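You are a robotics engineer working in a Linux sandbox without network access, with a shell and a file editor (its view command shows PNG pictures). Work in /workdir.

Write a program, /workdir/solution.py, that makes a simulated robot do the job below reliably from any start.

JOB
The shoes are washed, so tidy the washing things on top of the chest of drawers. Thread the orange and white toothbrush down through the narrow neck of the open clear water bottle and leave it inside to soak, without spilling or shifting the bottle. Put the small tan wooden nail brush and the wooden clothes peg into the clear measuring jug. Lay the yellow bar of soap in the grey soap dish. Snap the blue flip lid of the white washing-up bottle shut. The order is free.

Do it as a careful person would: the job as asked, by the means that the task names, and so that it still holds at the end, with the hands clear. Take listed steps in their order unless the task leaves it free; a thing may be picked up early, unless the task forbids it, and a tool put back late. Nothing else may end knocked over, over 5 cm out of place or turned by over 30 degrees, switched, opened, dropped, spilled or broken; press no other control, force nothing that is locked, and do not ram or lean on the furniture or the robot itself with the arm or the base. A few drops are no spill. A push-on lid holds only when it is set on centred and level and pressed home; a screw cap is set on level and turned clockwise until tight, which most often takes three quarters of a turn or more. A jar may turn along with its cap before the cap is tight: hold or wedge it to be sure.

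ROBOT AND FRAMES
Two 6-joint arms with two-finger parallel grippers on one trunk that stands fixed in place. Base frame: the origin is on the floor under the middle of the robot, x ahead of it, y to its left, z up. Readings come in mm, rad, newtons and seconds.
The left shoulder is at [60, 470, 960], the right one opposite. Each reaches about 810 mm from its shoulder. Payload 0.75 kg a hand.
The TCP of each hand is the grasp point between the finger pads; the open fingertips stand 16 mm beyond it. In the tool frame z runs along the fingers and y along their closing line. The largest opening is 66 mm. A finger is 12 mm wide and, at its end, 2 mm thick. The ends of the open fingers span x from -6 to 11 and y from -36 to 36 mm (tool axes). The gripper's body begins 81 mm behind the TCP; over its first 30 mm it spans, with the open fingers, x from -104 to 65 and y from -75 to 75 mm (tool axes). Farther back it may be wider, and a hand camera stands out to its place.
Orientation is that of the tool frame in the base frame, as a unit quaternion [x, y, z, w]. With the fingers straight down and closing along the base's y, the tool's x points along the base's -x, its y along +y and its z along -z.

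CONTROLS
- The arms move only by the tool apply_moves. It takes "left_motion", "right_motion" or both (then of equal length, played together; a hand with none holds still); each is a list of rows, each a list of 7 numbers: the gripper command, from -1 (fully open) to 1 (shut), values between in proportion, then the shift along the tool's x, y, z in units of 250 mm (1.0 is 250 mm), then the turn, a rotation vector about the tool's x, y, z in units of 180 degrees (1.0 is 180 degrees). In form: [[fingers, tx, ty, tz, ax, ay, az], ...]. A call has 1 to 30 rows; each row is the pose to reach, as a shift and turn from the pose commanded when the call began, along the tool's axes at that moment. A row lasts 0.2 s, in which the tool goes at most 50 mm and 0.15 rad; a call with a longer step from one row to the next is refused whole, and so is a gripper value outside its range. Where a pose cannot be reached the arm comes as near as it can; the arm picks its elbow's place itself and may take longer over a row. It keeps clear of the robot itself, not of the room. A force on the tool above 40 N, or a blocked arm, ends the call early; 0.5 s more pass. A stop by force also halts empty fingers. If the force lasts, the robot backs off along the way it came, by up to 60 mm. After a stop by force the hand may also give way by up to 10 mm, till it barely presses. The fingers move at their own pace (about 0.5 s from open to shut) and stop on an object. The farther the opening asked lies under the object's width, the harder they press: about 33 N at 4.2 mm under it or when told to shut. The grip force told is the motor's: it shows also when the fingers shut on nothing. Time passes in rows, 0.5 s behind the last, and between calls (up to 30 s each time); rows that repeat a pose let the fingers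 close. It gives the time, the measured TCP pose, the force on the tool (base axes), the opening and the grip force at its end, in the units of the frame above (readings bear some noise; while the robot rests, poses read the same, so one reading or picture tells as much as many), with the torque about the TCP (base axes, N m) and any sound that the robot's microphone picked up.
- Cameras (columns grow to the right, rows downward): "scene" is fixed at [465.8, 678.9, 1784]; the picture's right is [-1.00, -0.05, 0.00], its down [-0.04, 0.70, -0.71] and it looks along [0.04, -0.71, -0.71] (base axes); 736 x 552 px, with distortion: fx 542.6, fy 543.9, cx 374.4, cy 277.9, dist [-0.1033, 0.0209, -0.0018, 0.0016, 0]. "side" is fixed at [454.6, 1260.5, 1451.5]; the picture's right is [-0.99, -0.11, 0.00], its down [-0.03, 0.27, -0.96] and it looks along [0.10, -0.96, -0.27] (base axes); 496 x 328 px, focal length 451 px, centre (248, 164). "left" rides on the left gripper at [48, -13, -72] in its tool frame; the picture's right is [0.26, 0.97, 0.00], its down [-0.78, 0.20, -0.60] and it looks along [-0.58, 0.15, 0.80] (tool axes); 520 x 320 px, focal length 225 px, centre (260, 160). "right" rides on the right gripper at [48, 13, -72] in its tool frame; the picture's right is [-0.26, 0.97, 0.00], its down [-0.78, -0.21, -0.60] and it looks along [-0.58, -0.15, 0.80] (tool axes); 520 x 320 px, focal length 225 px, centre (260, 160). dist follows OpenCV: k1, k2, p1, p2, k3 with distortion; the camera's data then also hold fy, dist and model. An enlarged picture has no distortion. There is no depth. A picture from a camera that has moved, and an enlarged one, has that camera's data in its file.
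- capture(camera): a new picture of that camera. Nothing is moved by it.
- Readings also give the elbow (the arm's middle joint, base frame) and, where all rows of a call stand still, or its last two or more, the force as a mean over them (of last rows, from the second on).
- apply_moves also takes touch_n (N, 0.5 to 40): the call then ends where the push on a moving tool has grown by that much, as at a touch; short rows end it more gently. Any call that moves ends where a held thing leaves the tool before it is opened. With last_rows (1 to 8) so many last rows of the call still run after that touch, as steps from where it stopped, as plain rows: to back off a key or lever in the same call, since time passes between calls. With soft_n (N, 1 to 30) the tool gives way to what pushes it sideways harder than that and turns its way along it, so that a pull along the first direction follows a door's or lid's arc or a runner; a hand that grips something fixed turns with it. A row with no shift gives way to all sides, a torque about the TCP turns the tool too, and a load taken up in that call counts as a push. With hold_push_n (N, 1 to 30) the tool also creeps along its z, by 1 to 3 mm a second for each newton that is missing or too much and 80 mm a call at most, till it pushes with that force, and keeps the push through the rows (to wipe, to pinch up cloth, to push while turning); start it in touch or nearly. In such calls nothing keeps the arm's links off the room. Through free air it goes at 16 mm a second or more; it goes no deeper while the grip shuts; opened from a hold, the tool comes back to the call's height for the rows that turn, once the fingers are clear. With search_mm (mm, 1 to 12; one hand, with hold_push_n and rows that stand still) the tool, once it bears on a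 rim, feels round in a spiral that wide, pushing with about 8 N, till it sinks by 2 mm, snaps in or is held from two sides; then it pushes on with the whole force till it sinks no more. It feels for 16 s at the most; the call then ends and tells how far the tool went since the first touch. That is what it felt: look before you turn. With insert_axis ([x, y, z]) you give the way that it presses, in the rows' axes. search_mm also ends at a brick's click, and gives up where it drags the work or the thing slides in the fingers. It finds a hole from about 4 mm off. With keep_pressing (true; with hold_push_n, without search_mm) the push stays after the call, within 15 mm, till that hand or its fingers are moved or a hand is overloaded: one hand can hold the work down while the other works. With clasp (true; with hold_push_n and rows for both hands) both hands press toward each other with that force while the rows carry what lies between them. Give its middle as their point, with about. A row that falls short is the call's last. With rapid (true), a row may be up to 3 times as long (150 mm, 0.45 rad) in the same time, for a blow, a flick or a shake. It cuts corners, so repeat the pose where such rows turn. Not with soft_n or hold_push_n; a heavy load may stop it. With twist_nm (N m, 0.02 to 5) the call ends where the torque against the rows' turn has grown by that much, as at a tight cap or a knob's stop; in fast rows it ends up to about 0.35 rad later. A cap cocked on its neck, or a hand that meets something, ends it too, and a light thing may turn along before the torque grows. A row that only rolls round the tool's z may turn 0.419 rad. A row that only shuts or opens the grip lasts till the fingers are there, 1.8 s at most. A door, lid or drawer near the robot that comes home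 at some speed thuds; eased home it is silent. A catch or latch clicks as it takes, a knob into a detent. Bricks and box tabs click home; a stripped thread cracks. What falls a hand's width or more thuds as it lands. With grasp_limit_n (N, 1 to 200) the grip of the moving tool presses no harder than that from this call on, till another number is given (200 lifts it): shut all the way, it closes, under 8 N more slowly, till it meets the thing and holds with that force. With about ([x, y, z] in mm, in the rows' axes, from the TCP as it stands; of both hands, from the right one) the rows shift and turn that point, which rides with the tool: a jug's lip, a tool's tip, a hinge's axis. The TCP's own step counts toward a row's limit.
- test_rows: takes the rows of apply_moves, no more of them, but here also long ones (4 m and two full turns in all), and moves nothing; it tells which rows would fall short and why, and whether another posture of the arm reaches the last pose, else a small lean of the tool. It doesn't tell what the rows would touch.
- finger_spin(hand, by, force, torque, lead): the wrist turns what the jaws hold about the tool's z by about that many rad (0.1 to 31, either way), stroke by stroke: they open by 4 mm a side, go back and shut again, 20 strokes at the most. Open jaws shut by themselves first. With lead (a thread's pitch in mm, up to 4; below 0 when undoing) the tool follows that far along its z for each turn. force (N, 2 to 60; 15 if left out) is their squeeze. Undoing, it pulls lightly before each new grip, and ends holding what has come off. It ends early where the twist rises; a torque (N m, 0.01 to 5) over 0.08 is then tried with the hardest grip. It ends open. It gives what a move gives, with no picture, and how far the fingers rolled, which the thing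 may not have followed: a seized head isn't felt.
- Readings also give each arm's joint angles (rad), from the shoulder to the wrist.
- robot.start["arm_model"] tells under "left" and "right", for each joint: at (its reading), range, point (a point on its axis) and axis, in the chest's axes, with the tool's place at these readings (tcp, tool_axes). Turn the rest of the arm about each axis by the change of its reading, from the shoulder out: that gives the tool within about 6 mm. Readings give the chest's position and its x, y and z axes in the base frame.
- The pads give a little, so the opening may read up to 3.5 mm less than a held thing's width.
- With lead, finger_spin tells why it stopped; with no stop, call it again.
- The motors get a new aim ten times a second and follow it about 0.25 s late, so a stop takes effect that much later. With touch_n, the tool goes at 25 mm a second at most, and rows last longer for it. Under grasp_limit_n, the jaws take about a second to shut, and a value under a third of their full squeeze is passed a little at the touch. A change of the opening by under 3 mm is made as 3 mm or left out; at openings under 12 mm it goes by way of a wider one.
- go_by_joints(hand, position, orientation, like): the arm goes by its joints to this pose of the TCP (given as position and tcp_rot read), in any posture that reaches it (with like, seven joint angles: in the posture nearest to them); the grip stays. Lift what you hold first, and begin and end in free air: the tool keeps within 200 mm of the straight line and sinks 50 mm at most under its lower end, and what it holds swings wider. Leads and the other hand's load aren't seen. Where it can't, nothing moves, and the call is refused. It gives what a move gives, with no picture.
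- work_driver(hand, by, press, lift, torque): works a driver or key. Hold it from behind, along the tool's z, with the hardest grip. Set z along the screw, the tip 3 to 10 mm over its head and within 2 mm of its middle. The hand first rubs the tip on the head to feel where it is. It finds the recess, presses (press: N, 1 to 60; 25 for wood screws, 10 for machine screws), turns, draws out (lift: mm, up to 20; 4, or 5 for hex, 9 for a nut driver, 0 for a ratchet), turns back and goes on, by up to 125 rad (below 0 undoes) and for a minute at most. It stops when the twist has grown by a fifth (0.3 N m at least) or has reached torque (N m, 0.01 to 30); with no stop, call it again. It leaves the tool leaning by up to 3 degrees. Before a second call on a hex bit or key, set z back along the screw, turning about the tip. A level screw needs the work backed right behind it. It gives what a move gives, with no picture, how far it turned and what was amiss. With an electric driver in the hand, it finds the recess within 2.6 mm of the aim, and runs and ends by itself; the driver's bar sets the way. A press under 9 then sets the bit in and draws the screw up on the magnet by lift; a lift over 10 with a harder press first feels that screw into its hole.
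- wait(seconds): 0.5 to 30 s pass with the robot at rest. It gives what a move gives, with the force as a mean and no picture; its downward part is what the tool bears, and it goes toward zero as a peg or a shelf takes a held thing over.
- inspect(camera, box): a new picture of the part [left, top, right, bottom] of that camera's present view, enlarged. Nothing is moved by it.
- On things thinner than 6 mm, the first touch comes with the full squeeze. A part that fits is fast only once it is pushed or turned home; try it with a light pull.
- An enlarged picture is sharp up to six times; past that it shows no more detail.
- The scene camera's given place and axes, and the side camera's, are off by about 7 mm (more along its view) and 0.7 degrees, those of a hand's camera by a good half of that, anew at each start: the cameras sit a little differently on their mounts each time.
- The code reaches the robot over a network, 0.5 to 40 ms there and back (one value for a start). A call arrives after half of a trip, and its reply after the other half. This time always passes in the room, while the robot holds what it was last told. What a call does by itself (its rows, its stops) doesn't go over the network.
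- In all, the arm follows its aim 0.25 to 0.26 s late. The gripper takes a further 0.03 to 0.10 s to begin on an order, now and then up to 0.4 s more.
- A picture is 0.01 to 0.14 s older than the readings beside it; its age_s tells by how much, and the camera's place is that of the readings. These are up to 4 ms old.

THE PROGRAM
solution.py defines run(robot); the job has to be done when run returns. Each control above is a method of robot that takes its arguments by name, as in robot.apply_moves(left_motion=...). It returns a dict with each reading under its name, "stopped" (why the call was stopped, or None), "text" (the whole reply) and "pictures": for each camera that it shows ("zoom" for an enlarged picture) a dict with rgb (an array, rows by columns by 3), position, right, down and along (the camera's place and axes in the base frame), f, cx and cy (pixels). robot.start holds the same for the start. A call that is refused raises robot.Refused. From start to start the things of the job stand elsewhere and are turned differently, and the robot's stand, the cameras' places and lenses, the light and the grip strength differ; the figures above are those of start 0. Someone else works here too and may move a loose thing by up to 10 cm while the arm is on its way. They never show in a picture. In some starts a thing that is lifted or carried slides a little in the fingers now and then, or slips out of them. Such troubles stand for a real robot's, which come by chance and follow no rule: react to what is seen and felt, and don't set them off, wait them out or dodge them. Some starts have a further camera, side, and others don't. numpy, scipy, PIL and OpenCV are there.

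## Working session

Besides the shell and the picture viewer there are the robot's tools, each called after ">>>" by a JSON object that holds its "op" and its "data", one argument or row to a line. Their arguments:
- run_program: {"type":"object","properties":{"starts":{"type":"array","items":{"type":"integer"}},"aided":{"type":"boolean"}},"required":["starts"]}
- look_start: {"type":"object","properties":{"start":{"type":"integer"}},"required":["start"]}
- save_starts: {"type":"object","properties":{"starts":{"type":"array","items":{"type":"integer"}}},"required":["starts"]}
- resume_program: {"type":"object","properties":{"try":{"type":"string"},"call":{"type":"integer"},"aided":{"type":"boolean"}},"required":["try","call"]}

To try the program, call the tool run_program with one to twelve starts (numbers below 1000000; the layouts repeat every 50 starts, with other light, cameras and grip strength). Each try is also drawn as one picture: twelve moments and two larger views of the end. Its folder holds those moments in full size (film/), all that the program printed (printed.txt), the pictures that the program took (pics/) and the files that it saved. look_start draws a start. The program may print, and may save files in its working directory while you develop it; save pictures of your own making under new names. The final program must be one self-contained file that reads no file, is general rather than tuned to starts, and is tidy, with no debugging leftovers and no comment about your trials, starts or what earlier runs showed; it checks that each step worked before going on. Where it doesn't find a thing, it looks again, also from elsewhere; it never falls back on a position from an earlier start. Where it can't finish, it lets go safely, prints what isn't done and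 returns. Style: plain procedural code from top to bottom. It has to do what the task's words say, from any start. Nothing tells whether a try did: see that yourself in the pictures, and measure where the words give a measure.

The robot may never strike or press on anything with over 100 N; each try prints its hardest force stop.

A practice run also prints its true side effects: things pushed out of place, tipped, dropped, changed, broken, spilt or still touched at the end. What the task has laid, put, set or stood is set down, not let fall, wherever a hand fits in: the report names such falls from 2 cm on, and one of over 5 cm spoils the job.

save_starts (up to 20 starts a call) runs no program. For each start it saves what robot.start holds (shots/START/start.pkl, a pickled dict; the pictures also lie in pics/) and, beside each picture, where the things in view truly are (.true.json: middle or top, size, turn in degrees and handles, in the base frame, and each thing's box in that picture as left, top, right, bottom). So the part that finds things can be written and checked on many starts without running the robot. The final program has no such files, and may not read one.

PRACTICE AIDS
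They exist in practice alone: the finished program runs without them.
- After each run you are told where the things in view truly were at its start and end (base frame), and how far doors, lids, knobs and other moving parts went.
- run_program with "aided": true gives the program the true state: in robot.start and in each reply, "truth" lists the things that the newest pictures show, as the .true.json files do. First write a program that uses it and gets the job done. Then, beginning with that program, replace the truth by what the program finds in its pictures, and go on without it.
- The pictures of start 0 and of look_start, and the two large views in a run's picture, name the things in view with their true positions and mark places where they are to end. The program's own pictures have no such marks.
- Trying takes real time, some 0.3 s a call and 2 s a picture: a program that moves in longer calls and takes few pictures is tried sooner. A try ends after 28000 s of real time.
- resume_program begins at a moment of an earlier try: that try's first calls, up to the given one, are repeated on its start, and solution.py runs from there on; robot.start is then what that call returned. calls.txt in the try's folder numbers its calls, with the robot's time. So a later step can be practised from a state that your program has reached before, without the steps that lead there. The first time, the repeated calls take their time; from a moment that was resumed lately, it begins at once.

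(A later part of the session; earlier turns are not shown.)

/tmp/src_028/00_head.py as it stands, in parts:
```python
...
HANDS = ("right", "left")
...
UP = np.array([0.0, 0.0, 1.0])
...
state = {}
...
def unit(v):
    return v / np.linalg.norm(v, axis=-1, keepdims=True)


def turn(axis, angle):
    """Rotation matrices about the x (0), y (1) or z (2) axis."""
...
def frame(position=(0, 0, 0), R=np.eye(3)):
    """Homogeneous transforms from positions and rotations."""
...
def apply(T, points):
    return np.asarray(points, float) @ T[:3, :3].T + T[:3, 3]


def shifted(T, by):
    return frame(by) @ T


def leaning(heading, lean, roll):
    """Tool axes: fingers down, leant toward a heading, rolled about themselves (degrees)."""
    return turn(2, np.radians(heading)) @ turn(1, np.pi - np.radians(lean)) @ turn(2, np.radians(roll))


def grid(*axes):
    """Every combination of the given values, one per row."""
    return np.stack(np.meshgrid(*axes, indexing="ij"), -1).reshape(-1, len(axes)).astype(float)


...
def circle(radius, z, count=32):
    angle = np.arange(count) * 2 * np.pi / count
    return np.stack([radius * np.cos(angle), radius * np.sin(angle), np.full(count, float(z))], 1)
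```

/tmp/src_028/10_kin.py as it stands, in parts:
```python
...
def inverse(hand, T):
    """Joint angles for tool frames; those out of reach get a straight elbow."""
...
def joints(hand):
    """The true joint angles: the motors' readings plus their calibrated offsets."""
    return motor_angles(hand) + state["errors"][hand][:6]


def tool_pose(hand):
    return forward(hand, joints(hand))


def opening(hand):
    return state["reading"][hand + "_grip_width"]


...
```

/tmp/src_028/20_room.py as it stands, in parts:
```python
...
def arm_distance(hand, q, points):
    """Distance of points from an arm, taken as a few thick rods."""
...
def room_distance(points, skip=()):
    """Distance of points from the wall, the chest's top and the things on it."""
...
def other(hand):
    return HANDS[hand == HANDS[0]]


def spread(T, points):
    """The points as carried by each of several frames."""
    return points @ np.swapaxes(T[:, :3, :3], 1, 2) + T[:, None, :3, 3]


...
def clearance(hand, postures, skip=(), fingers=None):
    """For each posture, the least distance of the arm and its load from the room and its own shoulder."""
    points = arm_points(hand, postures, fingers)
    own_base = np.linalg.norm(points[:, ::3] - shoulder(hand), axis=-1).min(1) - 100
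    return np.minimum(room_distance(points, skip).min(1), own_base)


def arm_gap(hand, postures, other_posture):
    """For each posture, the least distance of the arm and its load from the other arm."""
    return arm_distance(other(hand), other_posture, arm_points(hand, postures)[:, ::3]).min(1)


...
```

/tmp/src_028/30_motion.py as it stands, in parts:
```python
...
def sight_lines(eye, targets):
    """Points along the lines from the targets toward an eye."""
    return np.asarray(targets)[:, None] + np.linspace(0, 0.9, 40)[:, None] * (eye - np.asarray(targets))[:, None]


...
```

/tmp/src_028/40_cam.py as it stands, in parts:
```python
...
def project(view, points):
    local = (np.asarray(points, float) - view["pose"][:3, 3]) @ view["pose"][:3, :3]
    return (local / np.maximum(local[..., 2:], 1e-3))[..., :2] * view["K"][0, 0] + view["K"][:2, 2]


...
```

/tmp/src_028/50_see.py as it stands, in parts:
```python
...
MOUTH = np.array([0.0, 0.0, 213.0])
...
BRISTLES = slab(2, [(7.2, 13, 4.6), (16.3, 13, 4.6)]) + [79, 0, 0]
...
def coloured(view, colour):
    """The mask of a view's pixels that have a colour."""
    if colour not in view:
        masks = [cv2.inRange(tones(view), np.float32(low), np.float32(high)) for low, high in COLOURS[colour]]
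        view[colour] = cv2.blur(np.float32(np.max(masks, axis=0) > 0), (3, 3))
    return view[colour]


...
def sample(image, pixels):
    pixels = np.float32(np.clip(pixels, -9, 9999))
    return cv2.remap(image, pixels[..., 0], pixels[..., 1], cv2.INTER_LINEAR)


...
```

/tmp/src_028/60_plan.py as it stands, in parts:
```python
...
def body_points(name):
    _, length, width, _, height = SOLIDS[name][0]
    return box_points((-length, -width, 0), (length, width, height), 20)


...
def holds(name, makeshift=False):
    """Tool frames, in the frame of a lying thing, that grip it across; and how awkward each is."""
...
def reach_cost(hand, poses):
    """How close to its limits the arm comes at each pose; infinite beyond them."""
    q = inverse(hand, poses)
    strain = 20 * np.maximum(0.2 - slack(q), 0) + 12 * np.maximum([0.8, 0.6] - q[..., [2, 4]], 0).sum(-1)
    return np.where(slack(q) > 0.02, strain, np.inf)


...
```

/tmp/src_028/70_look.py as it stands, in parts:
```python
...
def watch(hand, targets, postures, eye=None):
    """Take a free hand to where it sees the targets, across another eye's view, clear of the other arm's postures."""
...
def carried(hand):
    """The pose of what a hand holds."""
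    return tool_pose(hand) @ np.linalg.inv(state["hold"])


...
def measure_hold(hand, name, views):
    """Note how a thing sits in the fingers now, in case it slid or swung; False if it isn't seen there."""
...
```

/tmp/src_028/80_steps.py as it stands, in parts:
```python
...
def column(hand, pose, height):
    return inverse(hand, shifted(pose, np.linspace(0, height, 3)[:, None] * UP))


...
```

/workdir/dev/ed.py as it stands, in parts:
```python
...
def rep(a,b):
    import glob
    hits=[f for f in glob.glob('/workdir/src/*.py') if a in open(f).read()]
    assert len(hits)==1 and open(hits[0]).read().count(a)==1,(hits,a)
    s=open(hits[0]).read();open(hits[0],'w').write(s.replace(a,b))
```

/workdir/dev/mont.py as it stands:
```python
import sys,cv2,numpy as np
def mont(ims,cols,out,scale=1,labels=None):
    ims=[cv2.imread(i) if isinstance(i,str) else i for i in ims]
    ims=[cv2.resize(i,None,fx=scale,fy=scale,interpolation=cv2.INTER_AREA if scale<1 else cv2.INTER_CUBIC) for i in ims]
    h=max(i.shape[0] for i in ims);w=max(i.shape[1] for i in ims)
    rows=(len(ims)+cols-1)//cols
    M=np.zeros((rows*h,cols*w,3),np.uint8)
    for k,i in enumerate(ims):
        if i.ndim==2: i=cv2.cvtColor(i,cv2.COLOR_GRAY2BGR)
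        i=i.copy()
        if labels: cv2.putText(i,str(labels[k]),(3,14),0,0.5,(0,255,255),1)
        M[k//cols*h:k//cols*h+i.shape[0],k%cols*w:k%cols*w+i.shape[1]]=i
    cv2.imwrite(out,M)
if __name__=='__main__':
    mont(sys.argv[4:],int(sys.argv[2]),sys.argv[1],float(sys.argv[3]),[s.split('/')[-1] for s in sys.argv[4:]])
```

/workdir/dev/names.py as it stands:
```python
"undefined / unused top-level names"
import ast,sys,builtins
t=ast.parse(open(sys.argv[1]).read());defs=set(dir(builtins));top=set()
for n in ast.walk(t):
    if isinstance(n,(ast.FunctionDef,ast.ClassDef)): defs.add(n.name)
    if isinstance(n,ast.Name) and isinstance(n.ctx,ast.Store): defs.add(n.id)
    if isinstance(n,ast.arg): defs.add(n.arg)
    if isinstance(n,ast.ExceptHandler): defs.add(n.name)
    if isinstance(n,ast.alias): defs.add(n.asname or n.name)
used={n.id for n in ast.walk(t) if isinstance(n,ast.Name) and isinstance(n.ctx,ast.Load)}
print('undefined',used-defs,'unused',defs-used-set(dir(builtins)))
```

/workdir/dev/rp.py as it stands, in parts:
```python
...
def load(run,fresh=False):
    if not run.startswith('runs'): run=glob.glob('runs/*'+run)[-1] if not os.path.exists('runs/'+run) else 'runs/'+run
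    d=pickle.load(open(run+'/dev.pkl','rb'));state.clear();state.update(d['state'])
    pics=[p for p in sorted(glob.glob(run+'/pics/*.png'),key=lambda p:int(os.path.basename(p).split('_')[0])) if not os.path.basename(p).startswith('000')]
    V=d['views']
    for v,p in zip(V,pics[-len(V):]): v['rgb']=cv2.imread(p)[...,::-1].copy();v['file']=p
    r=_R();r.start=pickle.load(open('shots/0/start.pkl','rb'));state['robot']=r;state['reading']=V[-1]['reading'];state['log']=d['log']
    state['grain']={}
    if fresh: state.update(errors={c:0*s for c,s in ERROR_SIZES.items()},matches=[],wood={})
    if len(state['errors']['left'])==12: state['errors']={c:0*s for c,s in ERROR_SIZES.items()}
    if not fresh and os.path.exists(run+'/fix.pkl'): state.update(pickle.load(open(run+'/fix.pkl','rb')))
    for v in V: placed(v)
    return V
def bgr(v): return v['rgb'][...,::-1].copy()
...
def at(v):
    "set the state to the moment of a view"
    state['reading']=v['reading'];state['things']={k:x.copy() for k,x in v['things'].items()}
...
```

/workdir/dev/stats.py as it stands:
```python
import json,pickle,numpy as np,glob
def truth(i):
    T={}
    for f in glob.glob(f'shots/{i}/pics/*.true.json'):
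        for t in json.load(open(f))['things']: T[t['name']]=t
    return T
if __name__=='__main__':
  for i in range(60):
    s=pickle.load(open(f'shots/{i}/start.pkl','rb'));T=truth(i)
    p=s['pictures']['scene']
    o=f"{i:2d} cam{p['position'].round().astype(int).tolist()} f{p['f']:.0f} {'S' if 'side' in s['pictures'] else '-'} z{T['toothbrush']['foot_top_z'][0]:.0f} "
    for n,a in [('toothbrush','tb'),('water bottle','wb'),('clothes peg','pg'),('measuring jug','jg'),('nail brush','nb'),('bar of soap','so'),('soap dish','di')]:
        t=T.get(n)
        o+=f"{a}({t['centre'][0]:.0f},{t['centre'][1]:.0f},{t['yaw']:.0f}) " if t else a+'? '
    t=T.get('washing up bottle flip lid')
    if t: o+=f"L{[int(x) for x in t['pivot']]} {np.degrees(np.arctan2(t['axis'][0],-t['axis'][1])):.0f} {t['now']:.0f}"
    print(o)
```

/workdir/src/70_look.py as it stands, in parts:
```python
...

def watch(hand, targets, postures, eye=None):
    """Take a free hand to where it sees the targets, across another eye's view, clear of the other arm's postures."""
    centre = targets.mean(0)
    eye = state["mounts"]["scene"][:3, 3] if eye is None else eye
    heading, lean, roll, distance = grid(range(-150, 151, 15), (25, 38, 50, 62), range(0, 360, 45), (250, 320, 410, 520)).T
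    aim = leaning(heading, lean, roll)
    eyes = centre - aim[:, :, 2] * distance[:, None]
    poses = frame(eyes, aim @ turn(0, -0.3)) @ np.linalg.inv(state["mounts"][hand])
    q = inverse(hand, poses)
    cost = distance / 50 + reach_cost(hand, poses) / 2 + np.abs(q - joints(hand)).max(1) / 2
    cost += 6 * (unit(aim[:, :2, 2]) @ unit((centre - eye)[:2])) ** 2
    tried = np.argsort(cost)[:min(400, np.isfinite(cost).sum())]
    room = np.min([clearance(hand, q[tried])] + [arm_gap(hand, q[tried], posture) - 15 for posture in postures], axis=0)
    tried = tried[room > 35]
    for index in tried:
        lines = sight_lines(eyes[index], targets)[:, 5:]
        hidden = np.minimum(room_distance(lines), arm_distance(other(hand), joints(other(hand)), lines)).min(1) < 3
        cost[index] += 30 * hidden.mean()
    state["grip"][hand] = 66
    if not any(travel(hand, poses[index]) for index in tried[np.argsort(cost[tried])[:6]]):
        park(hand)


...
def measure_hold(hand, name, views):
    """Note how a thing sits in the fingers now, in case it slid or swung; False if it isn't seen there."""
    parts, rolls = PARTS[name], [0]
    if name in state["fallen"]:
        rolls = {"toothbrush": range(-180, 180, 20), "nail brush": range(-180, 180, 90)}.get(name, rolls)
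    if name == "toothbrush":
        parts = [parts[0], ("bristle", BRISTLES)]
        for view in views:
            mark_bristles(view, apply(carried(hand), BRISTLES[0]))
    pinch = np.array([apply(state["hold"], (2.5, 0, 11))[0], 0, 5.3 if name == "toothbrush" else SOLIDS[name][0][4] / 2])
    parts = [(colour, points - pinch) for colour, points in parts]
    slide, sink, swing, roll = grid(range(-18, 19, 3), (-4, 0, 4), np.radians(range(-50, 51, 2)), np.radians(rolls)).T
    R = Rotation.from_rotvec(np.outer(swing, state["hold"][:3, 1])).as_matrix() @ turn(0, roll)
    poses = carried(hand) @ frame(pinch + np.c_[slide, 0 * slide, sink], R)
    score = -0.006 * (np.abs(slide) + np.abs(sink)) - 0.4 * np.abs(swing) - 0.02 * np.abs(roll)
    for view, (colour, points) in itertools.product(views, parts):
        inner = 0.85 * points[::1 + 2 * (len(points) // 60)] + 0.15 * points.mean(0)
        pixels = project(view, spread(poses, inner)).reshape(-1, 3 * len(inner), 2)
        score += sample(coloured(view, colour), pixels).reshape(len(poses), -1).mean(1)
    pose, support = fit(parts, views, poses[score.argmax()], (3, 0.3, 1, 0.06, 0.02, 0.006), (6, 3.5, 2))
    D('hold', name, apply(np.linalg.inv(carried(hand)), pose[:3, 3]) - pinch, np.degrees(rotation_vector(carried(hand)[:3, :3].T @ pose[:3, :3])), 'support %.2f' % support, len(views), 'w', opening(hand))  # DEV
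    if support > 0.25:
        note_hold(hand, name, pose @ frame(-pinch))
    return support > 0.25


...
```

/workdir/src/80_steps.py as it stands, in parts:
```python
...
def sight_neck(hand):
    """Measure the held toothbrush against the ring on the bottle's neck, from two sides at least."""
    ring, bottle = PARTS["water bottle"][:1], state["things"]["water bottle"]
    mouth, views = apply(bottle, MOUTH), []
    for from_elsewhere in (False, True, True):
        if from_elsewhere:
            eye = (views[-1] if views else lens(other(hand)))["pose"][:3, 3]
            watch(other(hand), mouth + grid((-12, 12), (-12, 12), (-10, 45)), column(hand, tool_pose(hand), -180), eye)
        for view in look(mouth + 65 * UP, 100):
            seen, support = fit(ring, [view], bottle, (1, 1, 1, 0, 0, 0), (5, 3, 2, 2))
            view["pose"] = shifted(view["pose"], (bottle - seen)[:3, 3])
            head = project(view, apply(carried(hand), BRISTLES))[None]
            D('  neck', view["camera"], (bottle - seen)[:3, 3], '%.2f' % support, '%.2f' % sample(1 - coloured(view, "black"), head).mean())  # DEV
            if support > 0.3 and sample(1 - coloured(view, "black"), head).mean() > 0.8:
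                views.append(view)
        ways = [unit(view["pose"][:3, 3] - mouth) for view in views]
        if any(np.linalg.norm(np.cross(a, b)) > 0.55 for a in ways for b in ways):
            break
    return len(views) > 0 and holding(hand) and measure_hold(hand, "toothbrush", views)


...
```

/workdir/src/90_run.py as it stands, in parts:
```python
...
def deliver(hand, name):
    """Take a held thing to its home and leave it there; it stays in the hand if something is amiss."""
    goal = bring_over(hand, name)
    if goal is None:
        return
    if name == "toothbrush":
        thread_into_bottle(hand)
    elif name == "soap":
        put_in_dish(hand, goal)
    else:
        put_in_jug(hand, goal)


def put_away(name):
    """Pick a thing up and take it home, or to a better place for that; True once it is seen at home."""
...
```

```bash
cd /workdir; grep -A400 'STAGED tooth' runs/026_start49/log.txt | grep 'tooth\|enter' | awk '{ if ($3=="enter") print $1,$2,$3,$4,$(NF-3),$(NF-2),$(NF-1),$NF; else print }' | cut -c1-130; cat > /tmp/a.py <<'E'
import sys;sys.path.insert(0,'dev')
from rp import *
ims=[]
for run,k in (('026_start49',0),('028_start238',0)):
    V=load(run);W=[v for v in V if 'sight_neck' in v['by']]
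    for v in W[:4]:
        m=apply(v['things']['water bottle'],MOUTH);print(run,v['n'],v['camera'],unit(v['pose'][:3,3]-m),np.linalg.norm(v['pose'][:3,3]-m).round())
        ims.append(cv2.resize(bgr(v),(int(300*v['rgb'].shape[1]/v['rgb'].shape[0]),300))[:,-400:][:,:400])
mont(ims,4,'v/a.png')
E
python3 /tmp/a.py
```

```text
[380 708s] STAGED toothbrush 0.42 [473.8 -13.4 230.6]
The toothbrush slipped out of the fingers.
[422 776s] sight toothbrush [490.2 -13.2   0. ] -96 plain 0 support 2.08 10
[422 776s] --- toothbrush direct 32 left
[422 776s] toothbrush regrasp 21 9 left
[428 789s] sight toothbrush [489.5 -15.9   0. ] -96 plain 0 support 0.78 3
[432 798s] lay down toothbrush [404.  121.7 873.9] 0.0
[444 813s] --- toothbrush direct 6 left
[449 827s] sight toothbrush [407.5  33.7   0. ] -88 plain 0 support 0.72 2
[453 835s] bring toothbrush cost 6 [ 533.3   20.4 1090.9]
[459 846s] hold toothbrush [7.9 0.  0.6] [-123.5   -1.7   -1.1] support 0.91 2 w 8.6
[459 846s] bring toothbrush cost 2 [ 534.    19.2 1091.2]
[465 852s] hold toothbrush [-2.3  0.7  4.4] [-58.4   2.3  -1.4] support 0.77 2 w 8.6
[465 852s] bring toothbrush cost 3 [ 532.    23.1 1091.7]
[471 858s] hold toothbrush [-2.8  0.   0.1] [-22.3   0.2  -0. ] support 0.64 2 w 8.6
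[473 858s] hold toothbrush [ 1.6 -0.1  0.2] [21.3  0.   0. ] support 0.70 2 w 8.6
[488 873s] enter False -0.6,-0.4,-3.6 -1.2,0.3,-4.0 -1.0,1.3,-4.4 -0.7,1.3,-4.8
[491 875s] hold toothbrush [0.6 0.  0.4] [ 1.4  0.  -0.1] support 0.69 2 w 8.6
[504 886s] enter False 0.0,-0.4,-4.6 0.0,-0.8,-4.5 0.7,-0.3,-5.6 0.3,0.7,-5.5
[507 888s] hold toothbrush [-0.9 -0.  -0.2] [ 1.4  0.5 -0.1] support 0.71 2 w 8.6
[521 900s] enter False 0.8,-0.4,-3.8 0.6,-0.4,-3.8 0.1,-0.7,-3.9 0.2,-1.1,-4.6
[524 902s] hold toothbrush [ 1.   0.  -0.1] [ 0.4  0.2 -0. ] support 0.68 2 w 8.6
[537 913s] enter True 0.5,1.9,-6.3 0.0,2.6,-6.4 0.3,3.2,-7.8 0.4,3.1,-8.1
[539 917s] bring toothbrush cost 3 [ 531.4   22.4 1091.9]
[544 920s] hold toothbrush [-3.  -0.1 -0.4] [-21.2  -0.4   0.2] support 0.69 2 w 8.6
[546 920s] hold toothbrush [ 1.6 -0.1  0.2] [21.1 -0.  -0. ] support 0.68 2 w 8.6
[560 934s] enter False 0.2,0.1,-3.5 0.3,0.4,-3.3 0.6,0.8,-3.7 0.6,0.7,-4.0
[563 936s] hold toothbrush [ 1.2 -0.   0.2] [ 0.9  0.1 -0.1] support 0.68 2 w 8.6
[575 946s] enter False 0.0,0.6,-6.4 0.2,1.1,-7.1 0.3,0.9,-7.3 0.3,1.1,-7.4
[578 948s] hold toothbrush [-3.6 -0.1 -0.4] [-21.9   0.2   0. ] support 0.60 2 w 8.6
[594 962s] enter False 0.3,-0.7,-1.0 -0.4,-0.1,-1.0 -0.5,-1.0,-1.8 -0.6,0.1,-1.9
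[597 964s] hold toothbrush [-0.2 -0.   0.2] [0.  0.3 0. ] support 0.60 2 w 8.6
[609 975s] enter False 0.0,-0.3,-0.6 0.2,-0.6,-0.9 0.1,-0.4,-1.7 -0.5,0.3,-1.8
[612 977s] hold toothbrush [ 3.7 -0.1  0.2] [21.   0.5  0. ] support 0.67 2 w 8.6
[626 989s] enter False -1.6,-0.6,-4.4 -1.7,-0.8,-4.4 -2.0,-0.5,-5.1 -2.1,-0.3,-5.4
[629 991s] hold toothbrush [-0.4 -0.   0. ] [ 0.7  0.1 -0.1] support 0.71 2 w 8.6
[642 1002s] enter False 1.6,0.2,-2.3 1.2,-0.3,-4.1 1.0,-0.4,-4.5 1.1,-0.3,-4.8
[645 1005s] hold toothbrush [ 1.1 -0.  -0.1] [-0.1  0.1 -0.1] support 0.70 2 w 8.6
[660 1017s] enter False -0.3,-1.5,-5.2 0.3,-2.0,-5.2 0.3,-1.7,-5.8 0.4,-1.6,-6.1
[663 1019s] hold toothbrush [-1.1 -0.   0.1] [-0.2 -0.  -0. ] support 0.71 2 w 8.6
[678 1032s] enter False -0.9,3.1,-4.8 -1.1,4.0,-7.0 0.3,4.4,-6.9 0.2,4.4,-7.8
[679 1034s] bring toothbrush cost 3 [ 531.3   22.7 1092. ]
[685 1037s] hold toothbrush [0.1 0.  0.2] [ 0.5  0.4 -0.1] support 0.67 2 w 8.6
[687 1037s] hold toothbrush [ 4.2  0.3 -4.2] [84.4 -2.9  3.4] support 0.85 2 w 8.6
[699 1049s] enter True -0.9,0.3,-3.3 -0.5,0.5,-5.4 -0.2,1.1,-5.7 -0.5,1.3,-8.2
[702 1056s] lay down toothbrush [404.   43.5 876. ] 0.0
[714 1079s] --- toothbrush direct 6 left
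[720 1099s] sight toothbrush [410.2 -35.9   0. ] -86 plain 0 support 0.65 2
The toothbrush isn't where it was seen before.
[772 1184s] --- toothbrush direct 6 left
[778 1204s] sight toothbrush [410.  -34.5   0. ] -86 plain 0 support 0.74 2
[784 1214s] bring toothbrush cost 6 [ 533.4   19.6 1090.9]
[790 1225s] hold toothbrush [ 4.6 -0.3  3.7] [-81.1   1.2   1.4] support 1.18 2 w 8.6
[790 1225s] bring toothbrush cost 3 [ 537.6   17.5 1090.5]
[795 1228s] hold toothbrush [-0.8 -1.   4.2] [81.   1.8  1.6] support 0.66 2 w 8.6
[795 1228s] bring toothbrush cost 3 [ 540.3   21.4 1090.1]
[800 1232s] hold toothbrush [-2.  -0.1  0.6] [ 2.3  0.  -0.2] support 0.76 2 w 8.6
[802 1232s] hold toothbrush [ 1.1 -0.   0.5] [-0.   0.2  0.1] support 0.66 2 w 8.6
[813 1243s] enter False -0.6,-1.6,-5.0 -0.4,-0.7,-5.4 -0.5,-0.5,-5.8 -0.6,-0.5,-5.9
[816 1246s] hold toothbrush [0.6 0.1 0.5] [-24.2   1.1  -0.2] support 0.60 2 w 8.6
[836 1262s] enter False -1.0,-0.9,-2.8 -0.9,-0.4,-3.1 -0.9,0.2,-3.5 -0.9,0.1,-3.9
[839 1264s] hold toothbrush [-2.3 -0.1  0.3] [21.6  0.1 -0. ] support 0.75 2 w 8.6
[849 1274s] enter True -0.8,-1.4,2.2 1.2,-1.7,-3.4 0.9,-2.0,-7.6 0.8,-2.4,-14.0
026_start49 472 scene [0.  0.8 0.7] 952.0
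026_start49 473 right [-0.2 -0.7  0.7] 302.0
026_start49 490 scene [0.  0.8 0.7] 952.0
026_start49 491 right [-0.2 -0.7  0.7] 305.0
028_start238 194 scene [-0.1  0.9  0.5] 1061.0
028_start238 195 right [-0.4 -0.1  0.9] 240.0
028_start238 196 left [-0.4  0.7  0.6] 562.0
028_start238 198 scene [-0.1  0.9  0.5] 1061.0
```

View /workdir/v/a.png

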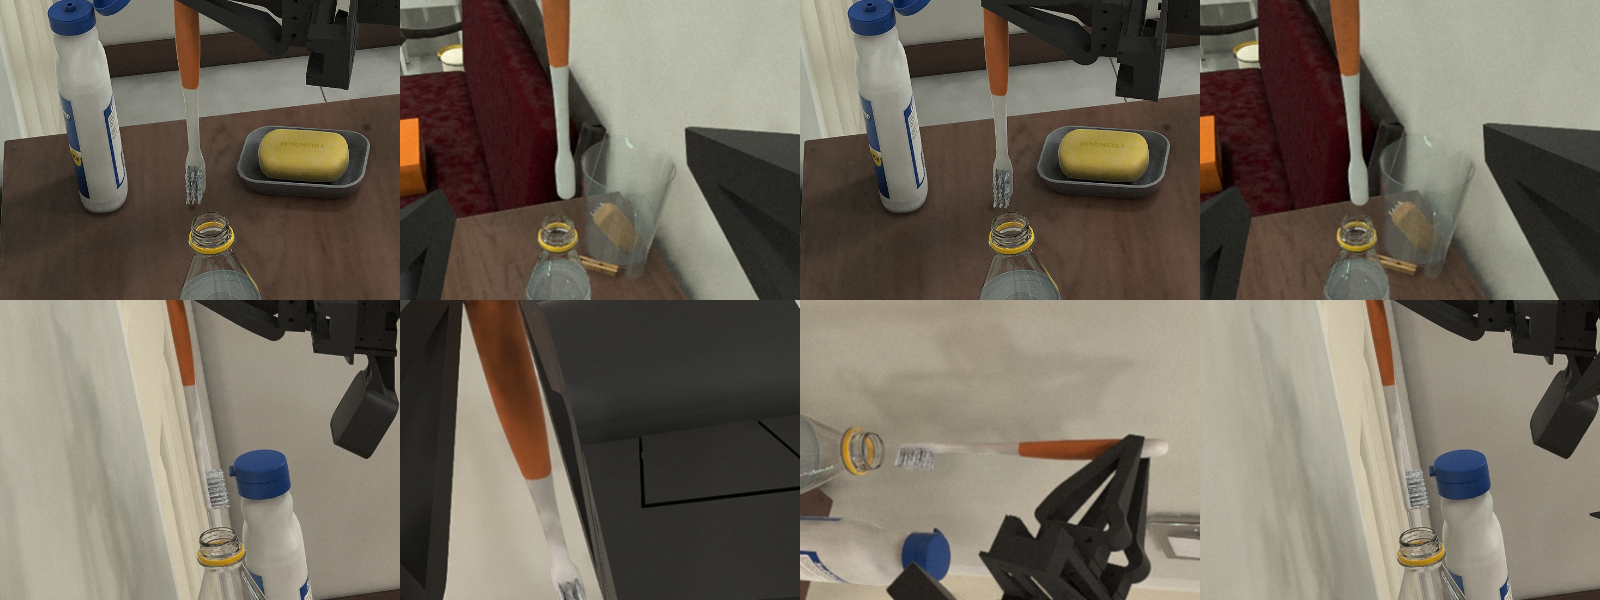

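```bash
cd /workdir; for r in runs/02[0-8]_*; do grep 'hold tooth' $r/log.txt | head -1 | sed 's/.*\] *\[ *\([-0-9.]*\) .*support \([0-9.]*\) . w \(.*\)/\3:\1/' ; done | sort -n | tr '\n' ' '; echo; cat > /tmp/a.py <<'E'
import sys;sys.path.insert(0,'dev')
from rp import *
import rp
V=load('028_start238');v=[v for v in V if v['n']==196][0];at(v);hand='left'
state['load']['right']=apply(np.linalg.inv(state['hold']),body_points('toothbrush'))
mouth=apply(state['things']['water bottle'],MOUTH);targets=mouth + grid((-12, 12), (-12, 12), (-10, 45));postures=column('right',tool_pose('right'),-180);eye=v['pose'][:3,3]
centre = targets.mean(0)
heading, lean, roll, distance = grid(range(-150, 151, 15), (25, 38, 50, 62,75), range(0, 360, 45), (250, 320, 410, 520)).T
aim = leaning(heading, lean, roll)
eyes = centre - aim[:, :, 2] * distance[:, None]
poses = frame(eyes, aim @ turn(0, -0.3)) @ np.linalg.inv(state["mounts"][hand])
q = inverse(hand, poses)
cost = distance / 50 + reach_cost(hand, poses) / 2 + np.abs(q - joints(hand)).max(1) / 2
cost += 6 * (unit(aim[:, :2, 2]) @ unit((centre - eye)[:2])) ** 2
tried = np.argsort(cost)[:min(400, np.isfinite(cost).sum())]
room = np.min([clearance(hand, q[tried])] + [arm_gap(hand, q[tried], posture) - 15 for posture in postures], axis=0)
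seen=set()
for index in tried[room > 35]:
    lines = sight_lines(eyes[index], targets)[:, 5:]
    hidden = np.minimum(room_distance(lines), arm_distance(other(hand), joints(other(hand)), lines)).min(1) < 3
    k=(heading[index],lean[index])
    if k not in seen: seen.add(k);print(k,distance[index],'%.1f'%cost[index],hidden.mean())
print(tool_pose('right')[:3,2],tool_pose('right')[:3,0])
E
python3 /tmp/a.py
```

```text
8.0:38.6 8.5:-66.3 8.6:-123.5 8.6:-80.1 11.1:-140. 12.5:1.7 12.7:0.9 12.7:1.2 12.8:13.3 12.8:4.4 12.9:-0.8 12.9:-1.1 12.9:-1.5 12.9:2. 12.9:2.4 13.0:-7. 13.0:-7.9 13.0:3.5 13.0:5.4 13.0:7.8 13.1:-17.4 13.1:-2.1 13.1:-8.4 13.1:0.1 13.1:17. 13.2:-0.1 13.2:-1.1 13.2:-2.8 13.2:-22.4 13.2:-3. 13.2:-4.7 13.2:0.1 13.2:0.4 13.3:-0.5 13.3:-0.9 13.3:-1.9 13.3:-22.4 13.3:-3. 13.3:-43.6 13.3:0.7 13.3:104.7 13.3:14.8 13.3:4.1 13.3:4.8 13.6:-20.3 13.8:34.5 
(-15.0, 75.0) 410.0 12.2 0.25
(-30.0, 75.0) 320.0 12.4 0.0
(-45.0, 75.0) 320.0 12.8 0.0
(-60.0, 75.0) 320.0 12.8 0.0
(-60.0, 62.0) 320.0 13.0 0.0
(-45.0, 62.0) 320.0 13.3 0.0
(-30.0, 62.0) 410.0 13.4 0.0
(-15.0, 62.0) 410.0 13.8 0.5
(-75.0, 75.0) 320.0 13.9 0.0
(0.0, 75.0) 520.0 14.0 0.5
(-75.0, 62.0) 320.0 14.3 0.0
(-30.0, 50.0) 410.0 15.7 0.125
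(-45.0, 50.0) 320.0 16.5 0.0
(-60.0, 50.0) 410.0 18.0 0.0
[1.  0.  0.2] [-0.2  0.   1. ]
```

```bash
cd /workdir; cat > /tmp/a.py <<'E'
import sys;sys.path.insert(0,'dev')
from rp import *
import re
rows=[]
for run in sorted(glob.glob('runs/02[05678]_*')):
    d=pickle.load(open(run+'/dev.pkl','rb'));L=open(run+'/log.txt').read()
    E=[(int(a),b=='True',c) for a,b,c in re.findall(r'\[(\d+) \d+s\] enter (\w+) (.*)',L)]
    if not E: continue
    w=float(re.findall(r'hold toothbrush.* w (.*)',L)[0])
    W=[v for v in d['views'] if 'sight_neck' in v['by'] and v['n']<E[0][0]]
    m=apply(W[0]['things']['water bottle'],MOUTH);h=min(HANDS,key=lambda h:np.linalg.norm(W[0]['tool'][h][:3,3]-m-170*UP))
    ways=[unit(v['pose'][:3,3]-m) for v in W if v['camera']!=h]
    c=max(np.linalg.norm(np.cross(a,b)) for a in ways for b in ways);ch=max(abs(np.cross(unit(a*[1,1,0]),unit(b*[1,1,0]))[2]) for a in ways for b in ways)
    P=np.array([[float(x) for x in p.split(',')] for p in E[0][2].split()]);k=np.argmax(P[:,2]<1.5) if (P[:,2]<1.5).any() else -1
    rows.append((round(ch,2),round(c,2),run[5:].replace('start',''),w,''.join('+' if e[1] else '-' for e in E),P[k]))
for r in sorted(rows,key=lambda r:r[0]): print(*r)
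E
python3 /tmp/a.py
```

```text
0.25 0.99 026_49 8.6 ---+--------+--+ [ 0.2 -0.4  1.1]
0.3 0.24 020_231 12.9 +---+ [-0.2 -0.5  1.2]
0.3 0.96 027_47 12.9 + [ 0.8 -0.1  0.9]
0.43 1.0 026_48 13.2 + [-0.3 -0.5  0.1]
0.45 0.41 028_238 13.0 ---+ [ 1.  -0.8  1.4]
0.51 0.44 020_232 12.7 -+ [-1.  -0.6  1. ]
0.59 0.51 028_246 12.9 + [-0.7 -1.3  0.7]
0.63 0.99 020_224 13.3 + [ 0.2 -0.8  1.3]
0.7 0.6 028_245 12.5 -+ [-1.7 -3.2  1.4]
0.72 0.63 026_39 13.1 + [0.2 0.1 1.3]
0.73 0.57 025_36 13.2 + [-0.4 -0.8  0.3]
0.73 1.0 027_44 13.3 + [-0.5 -2.5  1.1]
0.74 0.64 025_46 13.1 + [ 0.1  0.3 -5.2]
0.76 1.0 020_230 13.3 + [-0.   0.5  0.4]
0.79 0.7 020_222 13.3 -+ [ 0.6 -1.2  0.7]
0.82 0.73 028_242 12.7 -+ [ 1.7 -1.9  0.6]
0.84 0.99 027_40 11.1 --+ [-0.   0.6  0.7]
0.86 0.85 020_229 8.0 + [ 1.  -0.6  0.4]
0.87 0.77 025_38 12.8 + [ 0.6 -0.8 -1.8]
0.87 0.75 028_241 13.2 + [-0.1 -0.9 -2. ]
0.89 0.75 028_248 12.9 + [-0.1 -0.4  1. ]
0.9 0.98 020_227 13.1 + [-0.1 -0.6  1. ]
0.9 0.7 020_234 13.0 + [-0.1  0.6 -3.2]
0.9 0.99 026_41 13.3 + [-1.7  1.3 -2.2]
0.91 0.84 028_239 13.0 + [-0.  -0.4 -0.3]
0.92 0.95 020_225 13.2 + [-0.2 -0.3 -2.6]
0.94 0.97 027_33 13.6 + [-1.8  0.2  0.9]
0.96 0.95 028_201 12.9 + [ 0.2 -0.4 -1.2]
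0.97 0.98 027_37 13.8 -+ [ 0.5  0.3 -0.1]
0.99 0.88 020_220 13.1 + [-0.1 -1.2  0.5]
0.99 0.9 025_35 13.3 --+ [ 1.2 -0.7  1.2]
0.99 0.99 025_43 8.6 + [ 0.7 -1.1  1. ]
0.99 0.97 028_236 13.1 + [-0.8 -1.1  0.6]
0.99 0.78 028_249 12.8 + [ 0.4 -1.4  0.5]
1.0 0.91 020_223 13.3 + [-0.4 -0.6 -0.2]
1.0 0.9 020_228 13.3 + [ 0.9 -0.5 -0.3]
1.0 0.94 025_45 13.0 + [ 0.9 -2.7 -1.5]
1.0 0.89 025_48 13.2 + [-0.4 -1.1  1.1]
1.0 0.93 028_235 13.2 -+ [ 0.2 -3.7  0.9]
1.0 0.92 028_243 13.3 + [-0.1 -0.2  0.5]
```

```bash
cd /workdir; cat > /tmp/e.py <<'E'
import sys;sys.path.insert(0,'dev')
from ed import *
rep('def watch(hand, targets, postures, eye=None):','def watch(hand, targets, postures, eye=None, leans=(25, 38, 50, 62)):')
rep('grid(range(-150, 151, 15), (25, 38, 50, 62), ','grid(range(-150, 151, 15), leans, ')
rep('''            watch(other(hand), mouth + grid((-12, 12), (-12, 12), (-10, 45)), column(hand, tool_pose(hand), -180), eye)''',
'''            targets = mouth + grid((-12, 12), (-12, 12), (-10, 45))
            watch(other(hand), targets, column(hand, tool_pose(hand), -180), eye, leans=(38, 50, 62, 74))''')
rep('''    for view, (colour, points) in itertools.product(views, parts):
        inner = 0.85 * points[::1 + 2 * (len(points) // 60)] + 0.15 * points.mean(0)
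        pixels = project(view, spread(poses, inner)).reshape(-1, 3 * len(inner), 2)
        score += sample(coloured(view, colour), pixels).reshape(len(poses), -1).mean(1)
''','''    if name == "toothbrush":
        # Its handle is wider than it is thick, so the opening tells which of its axes lies between the fingers.
        score += 2 * np.abs(poses[:, :3, 1 if opening(hand) > 11.8 else 2] @ tool_pose(hand)[:3, 1])
    for view, (colour, points) in itertools.product(views, parts):
        inner = 0.85 * points[::1 + 2 * (len(points) // 60)] + 0.15 * points.mean(0)
        pixels = project(view, spread(poses, inner)).reshape(-1, 3 * len(inner), 2)
        turned_away = np.maximum(poses[:, :3, 2] @ view["pose"][:3, 2], 0) * (colour == "bristle")
        score += sample(coloured(view, colour), pixels).reshape(len(poses), -1).mean(1) * (1 - turned_away)
''')
rep('range(-180, 180, 20)','range(-180, 180, 15)')
E
python3 /tmp/e.py; cat > /tmp/a.py <<'E'
import sys;sys.path.insert(0,'dev')
from rp import *
ims=[];lab=[]
for run in ('026_start49','027_start40','020_start229','025_start43','025_start35','026_start41','027_start37','028_start238'):
    V=load(run);state.setdefault('fallen',set())
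    # first views of the held toothbrush
    k=[i for i,v in enumerate(V) if 'sight_neck' in v['by']][0]
    j=max(i for i in range(k) if 'toothbrush' in V[i]['things'] and 'come_over' in V[i]['by']+['come_over']*('pick_up' in V[i]['by']))
    m=apply(V[k]['things']['water bottle'],MOUTH);h=min(HANDS,key=lambda h:np.linalg.norm(V[k]['tool'][h][:3,3]-m-170*UP))
    state['hold']=np.linalg.inv(V[j]['things']['toothbrush'])@shifted(V[j]['tool'][h],-45*UP)
    fr=holds('toothbrush')[0];state['hold']=fr[np.argmin(np.abs((fr-state['hold'])*[50,50,50,1]).sum((1,2)))]
    G=[[]]
    for v in V[j+1:k]:
        if v['by'][-4:-2]==['bring_over','look']:
            if G[-1] and v['n']>G[-1][-1]['n']+1: G.append([])
            G[-1].append(v)
    print(run)
    for g in G: at(g[-1]);measure_hold(h,'toothbrush',g)
    for v in [v for v in g if v['camera']!=h][:2]:
        P=apply(carried(h),BRISTLES);u=project(v,P.mean(0));r=32*v['K'][0,0]/np.linalg.norm(P.mean(0)-v['pose'][:3,3]);s=200
        M=np.array([[s/2/r,0,s/2-u[0]*s/2/r],[0,s/2/r,s/2-u[1]*s/2/r]]);im=cv2.warpAffine(bgr(v),M,(s,s),flags=cv2.INTER_CUBIC)
        for i,p in enumerate(project(v,P)): cv2.circle(im,tuple((M@[*p,1]).astype(int)),1,(0,255,0) if i<32 else (0,0,255),-1)
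        ims.append(im);lab.append(run[-3:])
mont(ims,8,'v/a.png',1,lab)
E
python3 /tmp/a.py
```

```text
026_start49
hold toothbrush [ 0.  -1.   3.4] [88.4  2.1  1.9] support 1.15 2 w 8.6
hold toothbrush [ 1.2 -0.4  0.4] [-1.9  0.7  0.2] support 1.23 2 w 8.6
hold toothbrush [-0.8 -0.2  0.4] [0.7 0.3 0.2] support 1.08 2 w 8.6
027_start40
hold toothbrush [ 0.7 -0.7  3.8] [-89.8   0.6  -0.8] support 0.84 2 w 11.1
hold toothbrush [-0.8  0.2  0.8] [-12.7   0.3  -0.7] support 0.83 2 w 11.1
020_start229
hold toothbrush [ 1.8 -1.4 -4.4] [-90.6   2.1  -2.1] support 0.98 2 w 8.0
hold toothbrush [0.2 0.2 0.3] [1.2 0.1 0. ] support 1.01 2 w 8.0
025_start43
hold toothbrush [ 1.3 -0.3  4. ] [-90.1  -0.7   0.7] support 0.18 1 w 8.6
025_start35
hold toothbrush [-0.4 -0.3  4.4] [29.8  2.9 -0.2] support 0.53 2 w 13.3
hold toothbrush [ 1.4 -0.1  3.3] [-15.1   1.9  -0.3] support 0.59 2 w 13.3
hold toothbrush [-0.4  0.  -1.5] [-0.4 -0.5  0.1] support 0.62 2 w 13.3
026_start41
hold toothbrush [-1.4  0.1 -0.4] [-19.4   1.    0.8] support 1.22 2 w 13.3
027_start37
hold toothbrush [-2.2 -0.1 -0.3] [-1.9  1.3 -0.3] support 1.48 3 w 13.8
028_start238
hold toothbrush [0.  0.  0.5] [ 6.   0.2 -0.2] support 1.62 3 w 13.0
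```

```bash
cd /workdir && cat dev/final.sh && dev/final.sh; wc -l solution.py; diff -r src /tmp/src_028
```

```text
#!/bin/bash
# final.sh : clean build
cd /workdir; cat src/*.py | grep -v '# DEV$' > solution.py; python3 dev/names.py solution.py; wc -l solution.py
undefined set() unused {None, '_', 'run'}
1875 solution.py
1875 solution.py
diff -r src/70_look.py /tmp/src_028/70_look.py
3c3
< def watch(hand, targets, postures, eye=None, leans=(25, 38, 50, 62)):
---
> def watch(hand, targets, postures, eye=None):
7c7
<     heading, lean, roll, distance = grid(range(-150, 151, 15), leans, range(0, 360, 45), (250, 320, 410, 520)).T
---
>     heading, lean, roll, distance = grid(range(-150, 151, 15), (25, 38, 50, 62), range(0, 360, 45), (250, 320, 410, 520)).T
169c169
<         rolls = {"toothbrush": range(-180, 180, 15), "nail brush": range(-180, 180, 90)}.get(name, rolls)
---
>         rolls = {"toothbrush": range(-180, 180, 20), "nail brush": range(-180, 180, 90)}.get(name, rolls)
180,182d179
<     if name == "toothbrush":
<         # Its handle is wider than it is thick, so the opening tells which of its axes lies between the fingers.
<         score += 2 * np.abs(poses[:, :3, 1 if opening(hand) > 11.8 else 2] @ tool_pose(hand)[:3, 1])
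186,187c183
<         turned_away = np.maximum(poses[:, :3, 2] @ view["pose"][:3, 2], 0) * (colour == "bristle")
<         score += sample(coloured(view, colour), pixels).reshape(len(poses), -1).mean(1) * (1 - turned_away)
---
>         score += sample(coloured(view, colour), pixels).reshape(len(poses), -1).mean(1)
diff -r src/80_steps.py /tmp/src_028/80_steps.py
186,187c186
<             targets = mouth + grid((-12, 12), (-12, 12), (-10, 45))
<             watch(other(hand), targets, column(hand, tool_pose(hand), -180), eye, leans=(38, 50, 62, 74))
---
>             watch(other(hand), mouth + grid((-12, 12), (-12, 12), (-10, 45)), column(hand, tool_pose(hand), -180), eye)
```

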